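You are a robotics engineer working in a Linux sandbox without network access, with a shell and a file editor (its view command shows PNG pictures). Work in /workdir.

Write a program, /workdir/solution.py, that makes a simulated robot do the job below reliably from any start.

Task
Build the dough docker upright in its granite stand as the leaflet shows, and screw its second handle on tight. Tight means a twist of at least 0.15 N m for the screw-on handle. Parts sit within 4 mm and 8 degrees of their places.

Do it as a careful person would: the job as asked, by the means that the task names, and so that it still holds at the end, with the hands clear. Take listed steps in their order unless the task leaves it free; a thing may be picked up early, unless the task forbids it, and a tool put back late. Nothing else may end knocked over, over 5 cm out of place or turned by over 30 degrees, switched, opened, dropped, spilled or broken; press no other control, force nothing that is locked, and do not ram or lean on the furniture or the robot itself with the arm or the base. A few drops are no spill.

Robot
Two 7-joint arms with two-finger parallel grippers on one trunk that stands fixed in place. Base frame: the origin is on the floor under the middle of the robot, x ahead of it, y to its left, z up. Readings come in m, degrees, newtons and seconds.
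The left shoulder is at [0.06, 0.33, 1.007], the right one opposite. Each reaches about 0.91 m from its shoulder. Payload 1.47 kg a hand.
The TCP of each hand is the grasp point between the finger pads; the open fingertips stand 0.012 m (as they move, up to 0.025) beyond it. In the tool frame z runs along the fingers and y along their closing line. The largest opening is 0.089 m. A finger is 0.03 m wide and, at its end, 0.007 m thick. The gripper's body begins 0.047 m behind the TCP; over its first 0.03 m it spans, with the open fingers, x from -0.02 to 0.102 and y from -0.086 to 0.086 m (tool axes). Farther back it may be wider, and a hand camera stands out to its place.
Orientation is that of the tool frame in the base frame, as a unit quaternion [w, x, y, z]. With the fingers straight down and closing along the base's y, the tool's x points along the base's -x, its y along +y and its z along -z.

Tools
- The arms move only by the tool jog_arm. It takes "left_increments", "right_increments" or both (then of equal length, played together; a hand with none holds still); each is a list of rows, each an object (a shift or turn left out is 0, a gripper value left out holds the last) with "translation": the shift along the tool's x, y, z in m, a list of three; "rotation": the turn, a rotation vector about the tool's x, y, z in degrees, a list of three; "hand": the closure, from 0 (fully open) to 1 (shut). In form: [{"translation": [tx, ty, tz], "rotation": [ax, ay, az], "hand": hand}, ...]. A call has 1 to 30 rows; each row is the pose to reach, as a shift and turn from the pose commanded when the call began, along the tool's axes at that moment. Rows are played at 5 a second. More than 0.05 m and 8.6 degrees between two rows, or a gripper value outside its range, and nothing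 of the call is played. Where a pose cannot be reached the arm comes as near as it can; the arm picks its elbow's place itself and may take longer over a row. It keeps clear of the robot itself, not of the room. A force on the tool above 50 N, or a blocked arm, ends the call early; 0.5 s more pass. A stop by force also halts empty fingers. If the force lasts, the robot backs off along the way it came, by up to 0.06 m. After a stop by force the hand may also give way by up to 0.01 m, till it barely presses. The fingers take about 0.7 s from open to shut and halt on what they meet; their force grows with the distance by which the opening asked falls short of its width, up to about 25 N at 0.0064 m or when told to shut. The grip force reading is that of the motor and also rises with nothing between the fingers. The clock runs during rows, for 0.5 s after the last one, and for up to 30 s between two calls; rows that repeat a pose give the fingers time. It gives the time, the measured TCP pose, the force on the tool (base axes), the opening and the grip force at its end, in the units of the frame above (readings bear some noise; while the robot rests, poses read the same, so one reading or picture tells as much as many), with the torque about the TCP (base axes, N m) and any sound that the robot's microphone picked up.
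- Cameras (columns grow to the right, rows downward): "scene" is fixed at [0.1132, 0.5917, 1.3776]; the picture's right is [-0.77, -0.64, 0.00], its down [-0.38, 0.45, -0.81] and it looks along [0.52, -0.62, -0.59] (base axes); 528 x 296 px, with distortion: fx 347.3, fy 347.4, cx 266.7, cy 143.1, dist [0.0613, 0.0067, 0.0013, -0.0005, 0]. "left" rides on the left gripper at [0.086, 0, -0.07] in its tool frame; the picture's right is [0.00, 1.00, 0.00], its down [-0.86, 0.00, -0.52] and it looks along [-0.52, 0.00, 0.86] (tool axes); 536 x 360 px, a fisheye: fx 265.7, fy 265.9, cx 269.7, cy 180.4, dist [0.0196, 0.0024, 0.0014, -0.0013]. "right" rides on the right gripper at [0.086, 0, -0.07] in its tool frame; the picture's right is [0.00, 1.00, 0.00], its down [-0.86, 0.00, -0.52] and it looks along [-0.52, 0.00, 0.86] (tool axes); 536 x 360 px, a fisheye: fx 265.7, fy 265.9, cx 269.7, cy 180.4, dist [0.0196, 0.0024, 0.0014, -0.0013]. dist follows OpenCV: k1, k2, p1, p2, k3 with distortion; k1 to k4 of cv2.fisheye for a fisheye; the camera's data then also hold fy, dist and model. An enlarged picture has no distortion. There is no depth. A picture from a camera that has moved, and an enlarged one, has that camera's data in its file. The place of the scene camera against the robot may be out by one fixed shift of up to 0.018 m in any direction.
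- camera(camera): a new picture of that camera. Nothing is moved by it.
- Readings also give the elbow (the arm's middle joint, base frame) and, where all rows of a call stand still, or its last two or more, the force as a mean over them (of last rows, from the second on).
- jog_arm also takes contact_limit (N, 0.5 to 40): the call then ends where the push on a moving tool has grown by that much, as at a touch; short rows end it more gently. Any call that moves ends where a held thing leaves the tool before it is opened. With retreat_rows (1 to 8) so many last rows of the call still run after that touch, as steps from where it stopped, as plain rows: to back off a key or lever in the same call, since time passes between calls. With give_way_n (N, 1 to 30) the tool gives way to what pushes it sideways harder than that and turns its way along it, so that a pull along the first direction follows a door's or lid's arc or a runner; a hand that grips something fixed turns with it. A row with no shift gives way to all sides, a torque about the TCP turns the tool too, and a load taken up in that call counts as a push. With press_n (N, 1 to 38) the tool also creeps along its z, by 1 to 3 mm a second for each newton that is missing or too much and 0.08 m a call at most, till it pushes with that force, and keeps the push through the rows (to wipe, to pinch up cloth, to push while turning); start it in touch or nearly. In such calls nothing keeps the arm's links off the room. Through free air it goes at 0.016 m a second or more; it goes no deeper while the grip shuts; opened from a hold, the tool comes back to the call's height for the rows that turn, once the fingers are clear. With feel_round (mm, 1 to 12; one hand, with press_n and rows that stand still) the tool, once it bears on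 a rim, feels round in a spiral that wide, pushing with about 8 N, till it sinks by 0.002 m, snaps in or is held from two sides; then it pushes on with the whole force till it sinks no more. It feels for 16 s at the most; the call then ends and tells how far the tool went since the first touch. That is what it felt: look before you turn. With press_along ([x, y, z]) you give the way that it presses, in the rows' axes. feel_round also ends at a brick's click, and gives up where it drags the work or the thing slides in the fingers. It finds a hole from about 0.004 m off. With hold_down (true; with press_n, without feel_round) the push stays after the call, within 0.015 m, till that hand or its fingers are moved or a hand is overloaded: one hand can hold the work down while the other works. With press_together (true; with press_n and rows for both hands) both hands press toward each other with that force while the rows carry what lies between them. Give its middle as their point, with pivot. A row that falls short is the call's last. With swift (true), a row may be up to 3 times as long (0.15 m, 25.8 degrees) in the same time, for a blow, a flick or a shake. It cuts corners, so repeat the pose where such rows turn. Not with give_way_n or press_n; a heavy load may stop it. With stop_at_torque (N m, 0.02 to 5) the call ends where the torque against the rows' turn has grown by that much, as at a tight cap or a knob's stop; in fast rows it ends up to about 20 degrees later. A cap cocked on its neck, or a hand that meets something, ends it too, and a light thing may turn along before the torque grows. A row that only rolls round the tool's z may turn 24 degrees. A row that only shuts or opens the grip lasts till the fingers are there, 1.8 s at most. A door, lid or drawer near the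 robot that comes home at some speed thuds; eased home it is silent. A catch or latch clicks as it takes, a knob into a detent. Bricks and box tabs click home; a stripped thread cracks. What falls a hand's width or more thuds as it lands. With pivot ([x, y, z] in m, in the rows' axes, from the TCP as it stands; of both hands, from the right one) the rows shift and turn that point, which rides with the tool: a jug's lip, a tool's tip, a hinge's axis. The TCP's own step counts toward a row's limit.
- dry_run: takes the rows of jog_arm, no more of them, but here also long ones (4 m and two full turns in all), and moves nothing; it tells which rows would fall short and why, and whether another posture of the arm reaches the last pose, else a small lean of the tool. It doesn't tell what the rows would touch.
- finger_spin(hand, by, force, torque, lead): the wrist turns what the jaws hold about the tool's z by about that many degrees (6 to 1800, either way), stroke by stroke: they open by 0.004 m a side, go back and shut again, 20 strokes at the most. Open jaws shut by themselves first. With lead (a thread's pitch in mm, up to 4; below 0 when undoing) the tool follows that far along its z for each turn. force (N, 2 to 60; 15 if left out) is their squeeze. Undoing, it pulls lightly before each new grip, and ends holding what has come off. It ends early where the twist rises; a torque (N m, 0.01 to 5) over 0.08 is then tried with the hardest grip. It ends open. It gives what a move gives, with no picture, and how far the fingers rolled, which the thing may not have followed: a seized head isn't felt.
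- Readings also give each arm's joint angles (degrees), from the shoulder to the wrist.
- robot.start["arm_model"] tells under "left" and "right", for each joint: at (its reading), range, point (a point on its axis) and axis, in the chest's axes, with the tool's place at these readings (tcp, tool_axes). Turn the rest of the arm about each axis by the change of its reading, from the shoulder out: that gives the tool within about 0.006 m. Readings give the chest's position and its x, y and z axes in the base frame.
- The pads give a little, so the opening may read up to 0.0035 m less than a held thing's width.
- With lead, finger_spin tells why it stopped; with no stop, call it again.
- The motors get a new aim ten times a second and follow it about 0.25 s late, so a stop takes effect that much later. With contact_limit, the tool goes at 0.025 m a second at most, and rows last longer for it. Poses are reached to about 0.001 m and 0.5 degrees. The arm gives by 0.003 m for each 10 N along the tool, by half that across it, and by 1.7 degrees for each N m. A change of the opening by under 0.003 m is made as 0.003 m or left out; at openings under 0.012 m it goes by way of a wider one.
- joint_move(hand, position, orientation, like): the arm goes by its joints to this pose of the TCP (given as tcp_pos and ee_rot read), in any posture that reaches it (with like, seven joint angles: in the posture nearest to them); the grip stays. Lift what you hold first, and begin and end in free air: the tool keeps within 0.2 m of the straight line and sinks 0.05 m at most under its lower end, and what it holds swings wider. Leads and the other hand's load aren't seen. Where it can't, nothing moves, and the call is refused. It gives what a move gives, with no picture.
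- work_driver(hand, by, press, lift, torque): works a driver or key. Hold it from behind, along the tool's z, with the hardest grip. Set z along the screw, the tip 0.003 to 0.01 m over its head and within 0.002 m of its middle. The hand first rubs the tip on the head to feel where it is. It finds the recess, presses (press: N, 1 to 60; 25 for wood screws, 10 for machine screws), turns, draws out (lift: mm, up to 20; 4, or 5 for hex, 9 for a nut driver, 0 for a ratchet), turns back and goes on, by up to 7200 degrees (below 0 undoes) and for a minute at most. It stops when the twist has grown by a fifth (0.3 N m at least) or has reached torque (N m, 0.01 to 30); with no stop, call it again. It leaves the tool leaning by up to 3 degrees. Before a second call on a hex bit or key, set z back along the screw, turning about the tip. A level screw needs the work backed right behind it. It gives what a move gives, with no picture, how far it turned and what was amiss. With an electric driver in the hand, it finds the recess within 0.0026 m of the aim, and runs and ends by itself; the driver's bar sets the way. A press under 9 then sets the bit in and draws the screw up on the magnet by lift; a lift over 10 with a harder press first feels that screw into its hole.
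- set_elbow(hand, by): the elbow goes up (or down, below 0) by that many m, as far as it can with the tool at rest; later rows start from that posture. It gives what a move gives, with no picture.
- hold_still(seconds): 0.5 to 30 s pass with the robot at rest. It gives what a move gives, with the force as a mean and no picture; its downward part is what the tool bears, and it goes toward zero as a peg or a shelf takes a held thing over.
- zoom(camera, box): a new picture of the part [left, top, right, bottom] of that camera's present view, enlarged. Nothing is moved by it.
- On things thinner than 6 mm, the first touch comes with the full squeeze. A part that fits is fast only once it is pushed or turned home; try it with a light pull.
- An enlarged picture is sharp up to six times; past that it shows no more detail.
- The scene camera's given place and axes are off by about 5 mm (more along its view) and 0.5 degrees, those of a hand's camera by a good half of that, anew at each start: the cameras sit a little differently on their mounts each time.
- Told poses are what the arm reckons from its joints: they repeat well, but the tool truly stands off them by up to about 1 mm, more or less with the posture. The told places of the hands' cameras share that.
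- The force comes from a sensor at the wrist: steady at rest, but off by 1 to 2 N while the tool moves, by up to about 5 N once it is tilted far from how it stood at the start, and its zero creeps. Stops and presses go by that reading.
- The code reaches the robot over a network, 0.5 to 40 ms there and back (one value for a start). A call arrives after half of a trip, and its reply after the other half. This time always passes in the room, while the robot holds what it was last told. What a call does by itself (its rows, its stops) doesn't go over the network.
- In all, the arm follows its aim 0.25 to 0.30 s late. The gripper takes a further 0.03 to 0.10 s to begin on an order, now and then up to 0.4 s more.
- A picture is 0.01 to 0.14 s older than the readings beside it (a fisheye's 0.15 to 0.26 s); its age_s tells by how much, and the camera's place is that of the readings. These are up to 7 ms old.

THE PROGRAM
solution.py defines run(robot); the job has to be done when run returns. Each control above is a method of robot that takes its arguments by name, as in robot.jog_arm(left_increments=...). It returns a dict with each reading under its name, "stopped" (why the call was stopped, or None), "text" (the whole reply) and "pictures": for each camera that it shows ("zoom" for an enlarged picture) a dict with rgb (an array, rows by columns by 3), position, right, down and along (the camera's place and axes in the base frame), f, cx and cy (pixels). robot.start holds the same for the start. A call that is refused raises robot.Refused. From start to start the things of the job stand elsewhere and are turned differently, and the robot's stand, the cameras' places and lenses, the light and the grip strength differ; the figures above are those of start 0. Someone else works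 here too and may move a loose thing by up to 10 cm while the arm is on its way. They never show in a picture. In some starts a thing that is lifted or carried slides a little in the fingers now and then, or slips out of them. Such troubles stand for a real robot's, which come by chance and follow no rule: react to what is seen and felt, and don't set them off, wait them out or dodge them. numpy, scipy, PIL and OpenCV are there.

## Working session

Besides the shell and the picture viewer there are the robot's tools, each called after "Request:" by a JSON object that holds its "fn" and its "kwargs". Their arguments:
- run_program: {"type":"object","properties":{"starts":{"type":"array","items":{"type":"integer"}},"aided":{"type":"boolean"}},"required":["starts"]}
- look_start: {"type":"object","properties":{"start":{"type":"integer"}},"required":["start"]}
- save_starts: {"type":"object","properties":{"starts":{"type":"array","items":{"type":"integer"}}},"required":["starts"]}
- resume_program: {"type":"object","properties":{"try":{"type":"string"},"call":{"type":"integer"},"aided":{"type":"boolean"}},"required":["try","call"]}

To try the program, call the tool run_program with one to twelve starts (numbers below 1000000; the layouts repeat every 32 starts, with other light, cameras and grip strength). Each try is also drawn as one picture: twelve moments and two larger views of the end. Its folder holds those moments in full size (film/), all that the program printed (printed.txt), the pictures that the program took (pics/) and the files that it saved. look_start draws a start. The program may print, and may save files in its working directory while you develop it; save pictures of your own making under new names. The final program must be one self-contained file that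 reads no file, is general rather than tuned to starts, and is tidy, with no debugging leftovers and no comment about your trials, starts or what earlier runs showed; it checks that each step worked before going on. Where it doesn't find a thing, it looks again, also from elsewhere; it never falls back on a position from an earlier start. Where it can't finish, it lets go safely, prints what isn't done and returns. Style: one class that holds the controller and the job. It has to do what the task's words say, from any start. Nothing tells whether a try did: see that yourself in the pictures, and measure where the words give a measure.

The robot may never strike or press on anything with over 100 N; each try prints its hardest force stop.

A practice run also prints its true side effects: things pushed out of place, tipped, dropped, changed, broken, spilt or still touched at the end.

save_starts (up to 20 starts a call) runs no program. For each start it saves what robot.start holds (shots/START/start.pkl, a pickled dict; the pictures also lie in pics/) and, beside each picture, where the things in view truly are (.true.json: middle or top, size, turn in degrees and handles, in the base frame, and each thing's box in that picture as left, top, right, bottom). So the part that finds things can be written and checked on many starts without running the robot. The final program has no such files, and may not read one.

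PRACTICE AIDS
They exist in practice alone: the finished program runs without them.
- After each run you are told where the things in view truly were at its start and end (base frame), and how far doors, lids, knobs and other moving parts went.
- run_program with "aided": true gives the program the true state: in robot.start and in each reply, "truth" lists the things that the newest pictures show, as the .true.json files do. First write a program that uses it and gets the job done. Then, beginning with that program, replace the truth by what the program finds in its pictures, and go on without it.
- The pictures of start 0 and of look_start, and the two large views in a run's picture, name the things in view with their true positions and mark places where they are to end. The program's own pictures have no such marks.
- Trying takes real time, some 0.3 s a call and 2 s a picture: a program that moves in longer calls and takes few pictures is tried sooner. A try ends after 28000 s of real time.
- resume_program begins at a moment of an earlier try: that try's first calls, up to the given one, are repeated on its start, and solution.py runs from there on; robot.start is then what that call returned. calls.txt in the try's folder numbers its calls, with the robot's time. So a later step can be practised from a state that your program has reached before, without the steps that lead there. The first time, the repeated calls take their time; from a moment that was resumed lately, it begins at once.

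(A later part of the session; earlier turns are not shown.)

View /workdir/out/m.png

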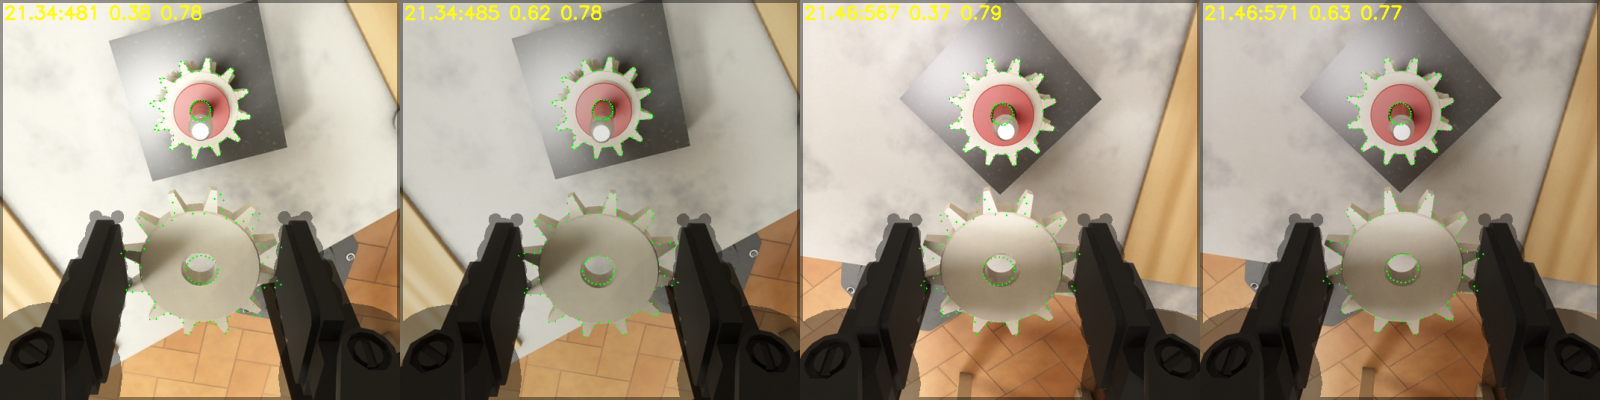

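```bash
cd /workdir && wc -l src/*.py && cat src/a_geometry.py src/b_shapes.py
```

```text
  151 src/a_geometry.py
  168 src/b_shapes.py
  310 src/c_vision.py
   86 src/d_arm.py
  205 src/e_plans.py
  569 src/f_job.py
   72 src/z_dev.py
 1561 total
"""Builds the dough docker in its granite stand and screws the second handle on.

The hand cameras find each part by laying a model's edges on the pictures. Every move of a part is planned
as a whole, from grasp to release, against the arm's reach and the things around it, and is checked afterwards.
Lengths are in metres, angles in degrees, and poses are 4 x 4 matrices in the base frame."""
from contextlib import suppress
from itertools import islice
from types import SimpleNamespace as Record

import cv2
import numpy as np
from scipy.sparse.csgraph import dijkstra
from scipy.spatial.transform import Rotation

MM = 0.001
UP = np.array([0.0, 0.0, 1.0])


# ------------------------------------------------------------------------------------------------ geometry
def length(vectors):
    return np.sqrt(np.sum(np.square(vectors), axis=-1))


def unit(vectors):
    return vectors / (length(vectors)[..., None] + 1e-12)


def angle(a, b):
    return np.degrees(np.arccos(np.clip(np.sum(unit(a) * unit(b), axis=-1), -1, 1)))


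def heading(direction):
    return np.degrees(np.arctan2(direction[1], direction[0]))


def grid(*axes):
    return np.stack(np.meshgrid(*axes, indexing="ij"), -1).reshape(-1, len(axes)).astype(float)


def frame(place=(0, 0, 0), turn=(0, 0, 0)):
    """A pose from a place and a rotation vector."""
    pose = np.eye(4)
    pose[:3, :3] = cv2.Rodrigues(np.radians(np.asarray(turn, float)))[0]
    pose[:3, 3] = place
    return pose


def turn_of(pose):
    return Rotation.from_matrix(pose[..., :3, :3]).as_rotvec(degrees=True)


def spin(degrees):
    return frame(turn=(0, 0, degrees))


def pitch(degrees):
    return frame(turn=(0, degrees, 0))


def rise(height):
    return frame((0, 0, height))


def shifted(pose, by):
    """A pose, or each of a stack of poses, shifted along the base's axes."""
    pose = pose.copy()
    pose[..., :3, 3] += by
    return pose


def relative(pose, other):
    """The other pose as seen from the first."""
    return np.linalg.inv(pose) @ other


def rolled_like(pose, other):
    """A pose turned about its own z axis to agree with another."""
    return pose @ spin(turn_of(relative(pose, other))[2])


def line(start, end, step, turn_step):
    """Poses from just after the start to the end, at most a step and a turn apart."""
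    change = relative(start, end)
    shift, turn = change[:3, 3], turn_of(change)
    count = int(max(length(shift) / step, length(turn) / turn_step)) + 1
    return [start @ frame(shift * share, turn * share) for share in np.arange(1, count + 1) / count]


def apply(pose, points):
    """Points carried by a pose, or by each of a stack of poses."""
    place = pose[..., None, :3, 3] if pose.ndim > 2 else pose[:3, 3]
    return points @ np.swapaxes(pose[..., :3, :3], -1, -2) + place


def downward(place, yaw, tilt):
    """A tool pose with the camera's side toward the yaw and the fingers tilted that way from straight down."""
    return frame(place, (0, 0, yaw)) @ frame(turn=(180, 0, 0)) @ pitch(tilt)


def polyline(corners, step):
    """Points along a line through the corners, and its direction at each: rows of six."""
    rows = []
    for a, b in zip(np.array(corners[:-1], float), np.array(corners[1:], float)):
        count = max(1, round(length(b - a) / step))
        rows += [np.r_[a + (b - a) * (i + 0.5) / count, unit(b - a)] for i in range(count)]
    return np.array(rows)


def circle(radius, z, count=24):
    a = np.arange(count) * 2 * np.pi / count
    return np.stack([radius * np.cos(a), radius * np.sin(a), 0 * a + z, -np.sin(a), np.cos(a), 0 * a], 1)


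def rectangle(half_x, half_y, z, count=32):
    corners = [(x * half_x, y * half_y, z) for x, y in ((1, 1), (-1, 1), (-1, -1), (1, -1), (1, 1))]
    return polyline(corners, 4 * (half_x + half_y) / count)


def moved(pose, rows):
    """Rows of point and direction, carried by a pose."""
    return np.c_[apply(pose, rows[:, :3]), rows[:, 3:] @ pose[:3, :3].T]


def distance_outside(solids, points):
    """The signed distance of points from a stack of prisms: discs, and blocks with sharp or rounded edges."""
    nearest = np.inf
    for bottom, top, half_x, half_y, corner in solids:
        rounding = corner * (corner < half_x)
        x, y = np.abs(points[..., 0]) - half_x + corner, np.abs(points[..., 1]) - half_y + corner
        side = np.hypot(np.maximum(x, 0), np.maximum(y, 0)) + np.minimum(np.maximum(x, y), 0) - corner + rounding
        end = np.maximum(bottom - points[..., 2], points[..., 2] - top) + rounding
        outside = np.hypot(np.maximum(side, 0), np.maximum(end, 0))
        nearest = np.minimum(nearest, outside + np.minimum(np.maximum(side, end), 0) - rounding)
    return nearest


def carried(poses, balls):
    """Balls (rows of middle and radius) carried by each of a stack of poses."""
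    middles = apply(poses, balls[:, :3])
    return np.concatenate([middles, np.broadcast_to(balls[:, 3:], middles.shape[:-1] + (1,))], -1)


def clearance(things, balls):
    """For each set of balls: the least gap to any of the things, less the berth that is kept from it."""
    least = np.full(balls.shape[:-2], np.inf)
    for thing in things:
        gaps = distance_outside(thing.shape.solids, apply(np.linalg.inv(thing.pose), balls[..., :3])) - balls[..., 3]
        least = np.minimum(least, gaps.min(-1) - thing.shape.berth)
    return least


# ------------------------------------------------------------------------------------------------ the things
TABLE_TOP = 0.74
BOARD_TOP = 0.748
RING_HEIGHT = 0.009
STAND_HEIGHT = 0.042
SOCKET_FLOOR = 0.008
FLANGE_TOP = 0.0745
AXLE_LENGTH = 0.2105
AXLE_TIP = SOCKET_FLOOR + AXLE_LENGTH
THREAD_PITCH = 0.00125
FULL_TURNS = 6
TUMBLING = (0.005, 0.005, 0.003, 10, 10, 10)
SLIDING = (0.01, 0.01, 0.001, 0.3, 0.3, 5)
LEVEL = (0.005, 0.005, 0.0001, 0.03, 0.03, 8)


def disc(bottom, top, radius):
    return bottom, top, radius, radius, radius


def block(bottom, top, half_x, half_y, corner=0.0):
    return bottom, top, half_x, half_y, corner


def curved_edges(bottom, top, half_x, half_y, corner):
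    """A prism's upright edges and, on a block with rounded corners, its level ones too.

    Rows: a point on the edge's core, its direction, the way out of the prism, and the radius."""
    core_x, core_y, rounded = half_x - corner, half_y - corner, 0 < corner < half_x
    low, high = bottom + corner * rounded, top - corner * rounded
    rows = []
    for x, y in grid((-1, 1), (-1, 1)):
        step = max(0.003, (high - low) / 60)
        lines = [([(x * core_x, y * core_y, low), (x * core_x, y * core_y, high)], (x, y, 0))]
        if rounded:
            z = high if y > 0 else low
            lines += [([(x * core_x, -core_y, z), (x * core_x, core_y, z)], (x, 0, y)),
                      ([(-core_x, x * core_y, z), (core_x, x * core_y, z)], (0, x, y))]
        rows += [np.r_[row, unit(np.array(out)), corner] for ends, out in lines for row in polyline(ends, step)]
    return np.array(rows)


def shape_of(name, solids, marks=(), rests=(), **traits):
    """A rigid thing: prisms stacked along its z axis, and the edges by which a camera finds it.

    Rests are the ways it may lie with its middle over the origin: the plain ones do to spot it at the search step,
    and those beyond the usual ones come only of a fall. Leans and rolls are the turns that are tried on a close look,
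    which is best taken at the angle of aspect to its axis; beyond the angle of blindness it can't be told. Slack is
    how far a fit may stray from its start, tint is the range of its redness, berth is the gap that the robot keeps
    from it, and parts may lie on its top."""
    shape = Record(name=name, solids=solids, middle=np.array([0, 0, (solids[0][0] + solids[0][1]) / 2]), plain=None,
                   usual=None, step=0.004, leans=(0, -18, 18), rolls=(0,), aspect=0, blindness=180, slack=TUMBLING, tint=(-9, 9),
                   berth=0.001, top=None, outlined=True)
    vars(shape).update(traits)
    rims, curves, balls = [], [np.zeros((0, 10))], []
    for solid in solids:
        bottom, top, half_x, half_y, corner = solid
        count, inset = int(np.clip(half_x / 0.0004, 12, 48)), 0.15 * MM
        ends = [circle(half_x - inset, z, count) if corner == half_x else
                rectangle(half_x - inset, half_y - inset, z, count) for z in (bottom + inset, top - inset)]
        rims += [] if 0 < corner < half_x else ends
        curves.append(curved_edges(*solid))
        radius = min(half_x, (top - bottom) / 2)
        balls += [(0, 0, z, radius) for z in np.linspace(bottom + radius, top - radius, 1 + int((top - bottom) / 0.012))]
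        balls += list(np.vstack(ends)[::3, :4] * [1, 1, 1, 0])
    shape.edges = np.vstack([*marks, *(rims if shape.outlined else [])])
    shape.curves = np.vstack(curves if shape.outlined else curves[:1])
    shape.balls = np.array(balls)
    shape.rests = [rest @ frame(-shape.middle) for rest in rests]
    return shape


def postures(height, leans, headings, spins=(0,)):
    """Poses over the origin whose z axis leans by each of the leans toward each of the headings."""
    return [frame((0, 0, height), (0, 0, heading)) @ pitch(lean) @ spin(turn)
            for lean in leans for heading in headings for turn in spins]


def ring_shape(name, radius, marks, spins=(0,), **traits):
    rests = postures(0.0045, [0], [0], spins) + postures(0.005, [22], range(0, 360, 45), spins)
    steep = [rest for lean in (45, 80) for rest in
             postures(radius * np.sin(np.radians(lean)) + 0.002, [lean], range(0, 360, 30), spins)]
    return shape_of(name, [disc(0, RING_HEIGHT, radius)], marks, rests + steep, plain=len(spins), usual=len(rests),
                    blindness=68, **traits)


def spiked_outline():
    tooth = polyline([(0.0209, -0.0024, 0.0085), (0.0279, -0.0011, 0.008), (0.0279, 0.0011, 0.008),
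                      (0.0209, 0.0024, 0.0085)], 0.003)
    web = circle(0.0209, 0.0087, 36)[1:3]
    return np.vstack([moved(spin(a), np.vstack([tooth, web])) for a in range(0, 360, 30)])


def rod_shape(name, solids, usual, fallen, **traits):
    usual = postures(0.014, [90], range(0, 360, 10)) + usual
    return shape_of(name, solids, rests=usual + fallen, usual=len(usual), plain=len(usual), rolls=(0, -30, 30),
                    aspect=90, tint=(0.09, 0.4), **traits)


WHEEL = ring_shape("spiked wheel", 0.028, [spiked_outline(), circle(0.0055, 0.0087)], (0, -10, 10), outlined=False,
                   rolls=range(-15, 15, 3), tint=(-9, 0.12))
SPACER = ring_shape("red spacer", 0.015, [circle(0.0058, 0.0087)], tint=(0.2, 9), step=0.003)
COLLAR = ring_shape("steel collar", 0.01585, [circle(0.0060, 0.0088)], tint=(-9, 0.12), step=0.003)
HANDLE = rod_shape("screw-on handle", [block(0.012, 0.070, 0.013, 0.013, 0.003), disc(0, 0.012, 0.014)],
                   postures(0.041, [0], range(0, 90, 15)) + postures(0.029, [180], range(0, 90, 15)),
                   postures(0.036, [25, 50, 130, 155], range(0, 360, 20)), leans=range(-12, 13, 6), berth=0.002)
AXLE = rod_shape("axle", [block(0, 0.068, 0.013, 0.013, 0.003), disc(0.068, FLANGE_TOP, 0.016),
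                          disc(FLANGE_TOP, 0.201, 0.005), disc(0.201, AXLE_LENGTH, 0.0036)],
                 postures(0.034, [0], range(0, 90, 15)) + postures(0.032, [30, 45, 60], range(-135, -40, 10)),
                 postures(0.025, [60, 75, 105], range(0, 360, 10)), leans=range(-12, 13, 3), berth=0.003)
STAND = shape_of("granite stand", [block(0, STAND_HEIGHT, 0.06, 0.06)], [rectangle(0.0154, 0.0154, STAND_HEIGHT)],
                 postures(0.021, [0], range(0, 90, 6)), step=0.008, slack=LEVEL, berth=0.003,
                 top=TABLE_TOP + STAND_HEIGHT)
HOLDER = shape_of("wooden holder", [block(0, 0.028, 0.027, 0.027)], [rectangle(0.0145, 0.0145, 0.028)],
                  postures(0.014, [0], range(0, 90, 15)), slack=SLIDING, berth=0.003, top=BOARD_TOP + 0.028)
BOARD = shape_of("board", [block(-0.008, 0, 0.16, 0.13)], [rectangle(0.16, 0.13, 0, 80)],
                 postures(0.004, [0], [0]), step=0.008, slack=SLIDING, top=BOARD_TOP, outlined=False)
LEAFLET = shape_of("leaflet", [block(0, 0.3, 0.002, 0.21)],
                   [moved(frame((-0.002, -0.125, 0.046)) @ pitch(90), rectangle(0.034, 0.034, 0, 48)),
                    moved(frame((-0.002, 0, 0.149)) @ pitch(90), rectangle(0.149, 0.21, 0, 48))],
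                   postures(0.134, [30], range(-15, 16, 3)), step=0.008, slack=SLIDING, berth=0.004,
                   outlined=False)
WALL = shape_of("wall", [block(0, 2, 2, 0.5)], [polyline([(-0.2, 0.5, 0), (0.2, 0.5, 0)], 0.005)], berth=0.012,
                outlined=False)
TABLE = shape_of("table", [block(-0.1, 0, 2, 2)])
PILLAR = shape_of("part of the waiting arm", [disc(0, 0.6, 0.09)], berth=0.015)
FINGERS = shape_of("open fingers", [disc(-0.001, 0.001, 0.001)], outlined=False, slack=[0.003] * 3 + [0.3] * 3, marks=[
    polyline(np.array(line) * [MM, side * MM, MM], 0.7 * MM) for side in (-1, 1) for line in (
        [(-14.7, 44.4, -24), (-14.7, 44.4, 6)], [(-10, 44.4, 10.65), (11, 44.4, 10.65)],
        [(16.7, 50.8, -1.6), (16.7, 50.8, 8.4)], [(15.1, 47.4, 10.4), (15.1, 50.4, 10.4)],
        [(15.5, 52.7, -19.6), (15.5, 52.7, -7.6)])])

STACK = [WHEEL, SPACER] * 6 + [WHEEL, COLLAR]


def on_stand(stand, built):
    """The built parts, whose poses are given in the stand's frame, as things in the room."""
    return [Record(shape=part.shape, pose=stand.pose @ part.pose) for part in built]


def beyond(things, points):
    """How far points lie outside the nearest of some blocks, seen from above; negative over one."""
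    return np.min([distance_outside([block(-1, 1, *thing.shape.solids[0][2:4])], apply(np.linalg.inv(thing.pose), points))
                   for thing in things], axis=0)


def floor_under(things, points, inset=0.0):
    """The height of the table, or of what stands on it, under each of the points."""
    tops = [np.where(beyond([thing], points) < -inset, thing.shape.top, 0) for thing in things if thing.shape.top]
    return np.max([np.full(len(points), TABLE_TOP), *tops], axis=0)


def beyond_boards(things, points):
    return beyond([thing for thing in things if thing.shape is BOARD], points)


def ring_rest(ring, things, outward):
    """The pose in which a ring would rest a little further outward: level, or tipped over a board's edge."""
    middle, radius = apply(ring.pose, ring.shape.middle), ring.shape.solids[0][2]
    gaps = beyond_boards(things, middle + MM * np.vstack([np.zeros(3), np.eye(3)]))
    gap, out = gaps[0] + outward, unit(gaps[1:] - gaps[0])
    floor = floor_under(things, (middle + outward * out)[None])[0]
    lean = np.arctan((BOARD_TOP - TABLE_TOP) / (gap + 0.83 * radius)) if gap < radius and floor == TABLE_TOP else 0
    height = floor + radius * np.sin(lean) + RING_HEIGHT / 2 * np.cos(lean)
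    tipped = frame((*middle[:2], height), np.degrees(lean) * np.cross(UP, out))
    return tipped @ spin(heading(ring.pose[:3, 0])) @ frame(-ring.shape.middle)
```

```bash
cd /workdir && cat src/c_vision.py
```

```text
# ------------------------------------------------------------------------------------------------ seeing
FAINTLY_SEEN = 0.3
CLEARLY_SEEN = 0.42
SURELY_SEEN = 0.47


def view_of(picture, pose):
    """A picture with its camera at a pose."""
    view = Record(rgb=picture["rgb"].astype(np.float32), pose=pose, maps={},
                  clear=np.zeros(picture["rgb"].shape[:2], np.float32),
                  focal=np.float32([picture["f"], picture.get("fy", picture["f"])]),
                  centre=np.float32([picture["cx"], picture["cy"]]) - 0.5,
                  dist=picture["dist"] if picture.get("model") == "fisheye" else None)
    view.clear[4:-4, 4:-4] = 1
    return view


def masked(view, balls):
    """A view without what some balls cover."""
    view = Record(**{**vars(view), "clear": view.clear.copy(), "maps": {}})
    for ball in balls:
        if angle(ball[:3] - view.pose[:3, 3], view.pose[:3, 2]) < 60:
            outline = project(view, ball[:3] + circle(ball[3] + 2 * MM, 0)[:, :3] @ view.pose[:3, :3].T)
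            cv2.fillConvexPoly(view.clear, outline.astype(np.int32), 0)
    return view


def project(view, points, shifts=None):
    """The pixels of points in the base frame; with shifts, those of the points at each of the shifts."""
    x, y, z = np.moveaxis((points - view.pose[:3, 3]) @ view.pose[:3, :3], -1, 0)
    if shifts is not None:
        x, y, z = np.float32([x, y, z])[:, None] + np.float32(shifts @ view.pose[:3, :3]).T[..., None]
    if view.dist is None:
        stretch = 1 / np.maximum(z, 1e-3)
    else:
        off_axis = np.sqrt(x * x + y * y) + 1e-9
        a, (k1, k2, k3, k4) = np.arctan2(off_axis, z), view.dist
        aa = a * a
        stretch = a * (1 + aa * (k1 + aa * (k2 + aa * (k3 + aa * k4)))) / off_axis
    return np.stack([x * stretch * view.focal[0] + view.centre[0], y * stretch * view.focal[1] + view.centre[1]], -1)


def sample(image, pixels):
    """An image's values at any array of pixels; zero outside it."""
    flat = pixels.reshape(-1, 2).astype(np.float32)
    padded = np.concatenate([flat, np.zeros((512 - len(flat) % 512, 2), np.float32)]).reshape(-1, 512, 2)
    values = cv2.remap(image, padded, None, cv2.INTER_LINEAR)
    return values.reshape(-1, *image.shape[2:])[:len(flat)].reshape(pixels.shape[:-1] + image.shape[2:])


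def contrast(view, pixels, normals, blur=1):
    """How much more the colour changes across the given directions than along them, and what is in sight."""
    if blur not in view.maps:
        smooth = cv2.GaussianBlur(view.rgb, (0, 0), blur)
        gx, gy = (cv2.Sobel(smooth, cv2.CV_32F, d, 1 - d) * (blur / 8) for d in (1, 0))
        view.maps[blur] = np.dstack([(gx * gx - gy * gy).sum(2), 2 * (gx * gy).sum(2), 1 + 0 * gx[..., 0]])
        view.maps[blur] *= view.clear[..., None]
    slope = sample(view.maps[blur], pixels)
    nx, ny = normals[..., 0], normals[..., 1]
    return np.sqrt(np.maximum(slope[..., 0] * (nx * nx - ny * ny) + slope[..., 1] * 2 * nx * ny, 0)), slope[..., 2]


def redness(view, points, shifts):
    """How far the colour at the points leans from grey or pale wood to brown or red, and what is in sight."""
    if "redness" not in view.maps:
        tint = np.log(cv2.GaussianBlur(view.rgb, (0, 0), 1) + 8) @ np.float32([1, -1.5, 0.5])
        view.maps["redness"] = np.dstack([tint * view.clear, view.clear])
    return sample(view.maps["redness"], project(view, points, shifts))


def visible_edges(shape, eye, most):
    """At most so many points on the edges of a shape that an eye (in the shape's frame) sees, evenly spread."""
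    core, along, out, radius = np.split(shape.curves, [3, 6, 9], axis=1)
    across = unit(np.cross(along, eye - core))
    facing = np.sum(across * out, axis=1, keepdims=True)
    grazed = np.c_[core + radius * np.sign(facing) * across, along][np.abs(facing[:, 0]) > 0.707]
    rows = np.vstack([shape.edges, grazed])
    run = np.cumsum(length(np.cross(rows[:, 3:], unit(eye - rows[:, :3]))))
    rows = rows[np.searchsorted(run, np.linspace(0.5, run[-1] - 0.5, min(most, int(run[-1]))))]
    if shape.outlined:
        steps = np.array([1.5, 3, 6, 10, 15, 21, 28, 38, 50, 65, 85])[:, None, None] * MM
        rows = rows[distance_outside(shape.solids, rows[:, :3] + unit(eye - rows[:, :3]) * steps).min(0) > -0.35 * MM]
    return rows


def drawn_edges(view, shape, pose, most=400):
    """A shape's visible edges in a view: own-frame points, pixels, normals, and pixels a metre."""
    rows = visible_edges(shape, (view.pose[:3, 3] - pose[:3, 3]) @ pose[:3, :3], most)
    points = apply(pose, np.array([rows[:, :3], rows[:, :3] + rows[:, 3:] * 1e-4]))
    pixels, further = project(view, points)
    scale = view.focal[0] / length(points[0] - view.pose[:3, 3]).mean()
    return rows[:, :3], pixels, unit(further - pixels)[:, ::-1] * [-1, 1], scale


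def telling(views, shape, pose):
    """Those of the views in which a shape could be told at a pose."""
    return [view for view in views if angle(view.pose[:3, 3] - pose[:3, 3], pose[:3, 2]) < shape.blindness]


def nearest_edges(view, pixels, normals, reach):
    """For each pixel: how far along its normal the likeliest edge lies, and how distinct that is."""
    steps = np.arange(-np.ceil(reach), np.ceil(reach) + 1)
    found = contrast(view, pixels[:, None] + normals[:, None] * steps[:, None], normals[:, None])[0]
    before, here, after = found[:, :-2], found[:, 1:-1], found[:, 2:]
    worth = here / (here + 6) * ((here >= before) & (here > after)) * np.exp(-(steps[1:-1] / reach) ** 2)
    best = (np.arange(len(pixels)), worth.argmax(1))
    fraction = 0.5 * (after - before)[best] / np.maximum((2 * here - before - after)[best], 1e-6)
    return steps[1:-1][best[1]] + np.clip(fraction, -0.5, 0.5), (here / (here + 3) * (worth > 0))[best]


def nudged(pose, middle, change):
    """The pose shifted and turned about the shape's middle, in base axes."""
    about = apply(pose, middle)
    return frame(about + change[:3], change[3:]) @ shifted(pose, -about)


def fit(views, shape, start, slack, reach):
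    """Lay a shape's edges on those in the views; slack is the spread allowed to its three shifts and three turns.

    Returns the thing with its pose, and the share of its edges that were found as its support."""
    change, slack, support = np.zeros(6), np.array(slack, float), 0.0
    probes = np.diag([1e-4] * 3 + [0.1] * 3)
    for shrink in (1, 0.8, 0.6, 0.45, 0.3, 0.2, 0.1, 0):
        pose = nudged(start, shape.middle, change)
        varied = np.array([nudged(start, shape.middle, change + p) for p in probes])
        rows, marks = [], []
        for view in telling(views, shape, pose):
            points, pixels, normals, scale = drawn_edges(view, shape, pose)
            seen = sample(view.clear, pixels) > 0.5
            if seen.sum() < min(35, len(seen) / 4):
                continue
            points, pixels, normals = points[seen], pixels[seen], normals[seen]
            width, noise = max(2.5, 0.7 * MM * scale, reach * shrink * scale), max(0.7, 0.2 * MM * scale)
            offset, distinct = nearest_edges(view, pixels, normals, width)
            moves = ((project(view, apply(varied, points)) - pixels) * normals).sum(-1).T / probes.diagonal()
            rows.append(np.c_[moves / noise, offset / noise, distinct, 0 * offset + 0.4 * width / noise])
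            marks.append(distinct * np.exp(-0.5 * (offset / (1.5 * noise)) ** 2))
        if not rows:
            return Record(shape=shape, pose=start, support=0.0)
        rows, step = np.vstack(rows), np.zeros(6)
        moves, (offset, distinct, spread) = rows[:, :6], rows[:, 6:].T
        for _ in range(3):
            weight = 0.3 * distinct ** 2 / (1 + ((offset - moves @ step) / spread) ** 2) ** 2
            step = np.linalg.solve(moves.T * weight @ moves + np.diag(slack ** -2),
                                   moves.T * weight @ offset - change / slack ** 2)
        change, support = change + step, float(np.concatenate(marks).mean())
    return Record(shape=shape, pose=nudged(start, shape.middle, change), support=support)


def match(views, shape, pose, shifts, step):
    """How well a shape's edges match the views at each of the shifts, which lie a step apart."""
    marks, counts = np.zeros(len(shifts)), np.full(len(shifts), 15.0)
    for view in telling(views, shape, pose):
        points, _, normals, scale = drawn_edges(view, shape, pose, 71)
        pixels = project(view, apply(pose, points), shifts)
        found, seen = contrast(view, pixels, np.float32(normals), int(np.clip(round(0.5 * step * scale), 1, 8)))
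        marks += (found / (found + 8)).sum(1)
        counts += seen.sum(1)
    return marks / counts


def best_fit(views, shape, poses, shifts, step, slack, tries=3):
    """The best fit that starts from the first or a well matching one of the poses, at one of the shifts."""
    marks = np.array([match(views, shape, pose, shifts, step) for pose in poses])
    starts = [shifted(poses[i], shifts[marks[i].argmax()]) for i in {0, *np.argsort(-marks.max(1))[:tries]}]
    return max((fit(views, shape, start, slack, 1.5 * step) for start in starts), key=lambda thing: thing.support)


def around(reach, step):
    """Level shifts up to the reach."""
    return grid(*[np.linspace(-reach, reach, 2 * round(reach / step) + 1)] * 2, [0])


def middle_of(thing):
    return apply(thing.pose, thing.shape.middle)


def bulk(parts):
    """A ball round the thickest piece of each part."""
    return [np.r_[middle_of(part), part.shape.solids[0][2]] for part in parts]


def has_tint(views, shape, pose, shifts):
    """Whether some view shows a colour round a shape's middle that could be its own, at each of the shifts."""
    points = apply(pose, shape.middle + circle(0.009, 0, 6)[:, :3])
    tint, seen = np.moveaxis([redness(view, points, shifts) for view in views], -1, 0)
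    return np.sum((tint > shape.tint[0]) & (tint < shape.tint[1]) & (seen > 0.5), axis=2).max(0) >= 4


def best_views(views, place, count=3):
    """The views that show a place largest and unhidden."""
    def worth(view):
        way = place - view.pose[:3, 3]
        seen = sample(view.clear, project(view, place + around(0.02, 0.02))).mean()
        return seen * (unit(way) @ view.pose[:3, 2]) / length(way)
    return sorted(views, key=worth)[-count:]


def likely_places(views, shape, rests, places, count):
    """Those of the places where a shape matches best in one of its rests, well apart from each other."""
    tiles = np.floor(places[:, :2] / (30 * shape.step)) @ [1000, 1]
    marks = np.zeros(len(places))
    for tile in np.unique(tiles):
        inside = np.flatnonzero(tiles == tile)
        centre = places[inside].mean(0)
        near = best_views(views, centre)
        for pose in shifted(np.array(rests), centre):
            some = inside[has_tint(near, shape, pose, places[inside] - centre)]
            if len(some):
                marks[some] = np.maximum(marks[some], match(near, shape, pose, places[some] - centre, shape.step))
    found = []
    while len(found) < count and marks.any():
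        found.append(places[marks.argmax()])
        marks[length(places - found[-1]) < 7 * shape.step] = 0
    return found


def distinct(things, count):
    """The surest few of some finds of one shape, without those that lie on a surer one."""
    kept = []
    for thing in sorted(things, key=lambda thing: -thing.support):
        apart = 1.6 * max(thing.shape.solids[0][2], thing.shape.middle[2])
        if thing.support > FAINTLY_SEEN and all(length(middle_of(thing) - middle_of(other)) > apart for other in kept):
            kept.append(thing)
    return kept[:count]


def find(views, shape, low, high, count, others=(), fallen=False):
    """Up to count things of a shape between two corners of the table, the surest first, apart from the others.

    A fallen one may lie in any of its rests, and on top of things."""
    places = grid(np.arange(low[0], high[0], shape.step), np.arange(low[1], high[1], shape.step), [0])
    places[:, 2] = np.minimum(floor_under(others, places), 1 if fallen else BOARD_TOP)
    places = places[clearance(others, np.c_[places + UP * 0.006, np.zeros(len(places))][:, None]) > 0]
    rests, plain = (shape.rests, None) if fallen else (shape.rests[:shape.usual], shape.plain)
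    return distinct([best_fit(best_views(views, place), shape, [shifted(rest, place) for rest in rests],
                              around(2 * shape.step, shape.step), shape.step, shape.slack)
                     for place in likely_places(views, shape, rests[:plain], places, count + 7)], count)


def guesses(part):
    """The poses that a roughly placed part may truly have, but for a level shift."""
    shape = part.shape
    return [part.pose @ frame(shape.middle, (x, y, 0)) @ spin(roll) @ frame(-shape.middle)
            for x, y, roll in sorted(grid(shape.leans, shape.leans, shape.rolls), key=length)]


def settled(views, thing, things):
    """A part fitted anew as resting on what is under it: a rod upright, or else with one side down."""
    shape, pose, sway = thing.shape, thing.pose, 3
    if shape in STACK:
        rests = [fit(views, shape, ring_rest(thing, things, outward), (0.003, 0.003, 2e-5, 0.3, 0.3, 3), 0.003)
                 for outward in (-0.002, 0.002)]
        rest = max(rests, key=lambda rest: rest.support)
        if rest.support > 0.75 * thing.support:
            return rest
    elif angle(pose[:3, 2], UP) < 15:
        pose, sway = frame(middle_of(thing), (0, 0, heading(pose[:3, 0]))) @ frame(-shape.middle), 0.01
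    else:
        pose = pose @ spin((heading(UP @ pose[:3, :3]) + 45) % 90 - 45)
    balls = carried(pose, shape.balls)
    gap = np.min(balls[:, 2] - balls[:, 3] - floor_under(things, balls[:, :3], 0.004))
    if abs(gap) > 0.009:
        return thing
    sight = middle_of(thing) - views[-1].pose[:3, 3]
    return best_fit(views, shape, [shifted(pose, -gap * sight / sight[2])], around(0.006, MM), MM,
                    (0.003, 0.003, 1e-5, sway, sway, 3))


def level_fit(views, thing, reach):
    """The stand, or a part on it, fitted anew at its height and within a reach of its place."""
    poses = [thing.pose @ spin(roll) for roll in thing.shape.rolls]
    return best_fit(views, thing.shape, poses, around(reach, MM), MM, LEVEL)


def in_fingers(views, part, tool):
    """A held part fitted anew, as it may have slid or swung between the pads."""
    poses = [tool @ pitch(swing) @ relative(tool, part.pose) for swing in (0, -8, 8, -16, 16)]
    shifts = grid(np.arange(-6, 7) * MM, [0], np.arange(-6, 7) * MM) @ tool[:3, :3].T
    unmoved = fit(views, part.shape, part.pose, (0.002, 0.002, 0.001, 2, 2, 4), 0.002)
    slid = best_fit(views, part.shape, poses, shifts, MM, (0.002, 0.002, 0.002, 4, 4, 4))
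    return slid if slid.support > max(unmoved.support, CLEARLY_SEEN) + 0.08 else unmoved


def scene_in(views, built, wanted):
    """The furnishings, the stand and the wanted parts."""
    def one(shape, low, high):
        found = find(views, shape, low, high, 1)
        if not found:
            raise RuntimeError(f"the {shape.name} isn't to be seen")
        return found[0]

    stand = one(STAND, (0.4, -0.35), (0.9, 0.35))
    y = stand.pose[1, 3]
    boards = [one(BOARD, (0.4, y + low), (0.85, y + high)) for low, high in ((-0.5, -0.12), (0.12, 0.5))]
    near, right = boards[0].pose[:2, 3] - (0.16, 0.13)
    wall = best_fit(views, WALL, [frame((near + 0.2, right - 0.5, TABLE_TOP))],
                    grid([0], np.arange(-0.26, -0.07, 0.003), [0]), 0.003, (*LEVEL[:5], 0.1))
    low, high = (near - 0.03, wall.pose[1, 3] + 0.505), (near + 0.55, boards[1].pose[1, 3] + 0.3)
    fixtures = [wall, one(LEAFLET, (near + 0.3, y - 0.3), (near + 0.65, y + 0.3)),
                *find(views, HOLDER, (near, right), (near + 0.32, right + 0.26), 1, boards)]
    docker = on_stand(stand, built)
    views = [masked(view, bulk(docker)) for view in views]
    fixed, parts = [*boards, *fixtures, stand, *docker], []
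    for shape in (SPACER, AXLE, HANDLE, WHEEL, COLLAR):
        count = sum(other is shape for other in wanted)
        parts += find(views, shape, low, high, count, fixed + parts) if count else []
    return [Record(shape=TABLE, pose=rise(TABLE_TOP)), *boards, *fixtures], stand, parts
```

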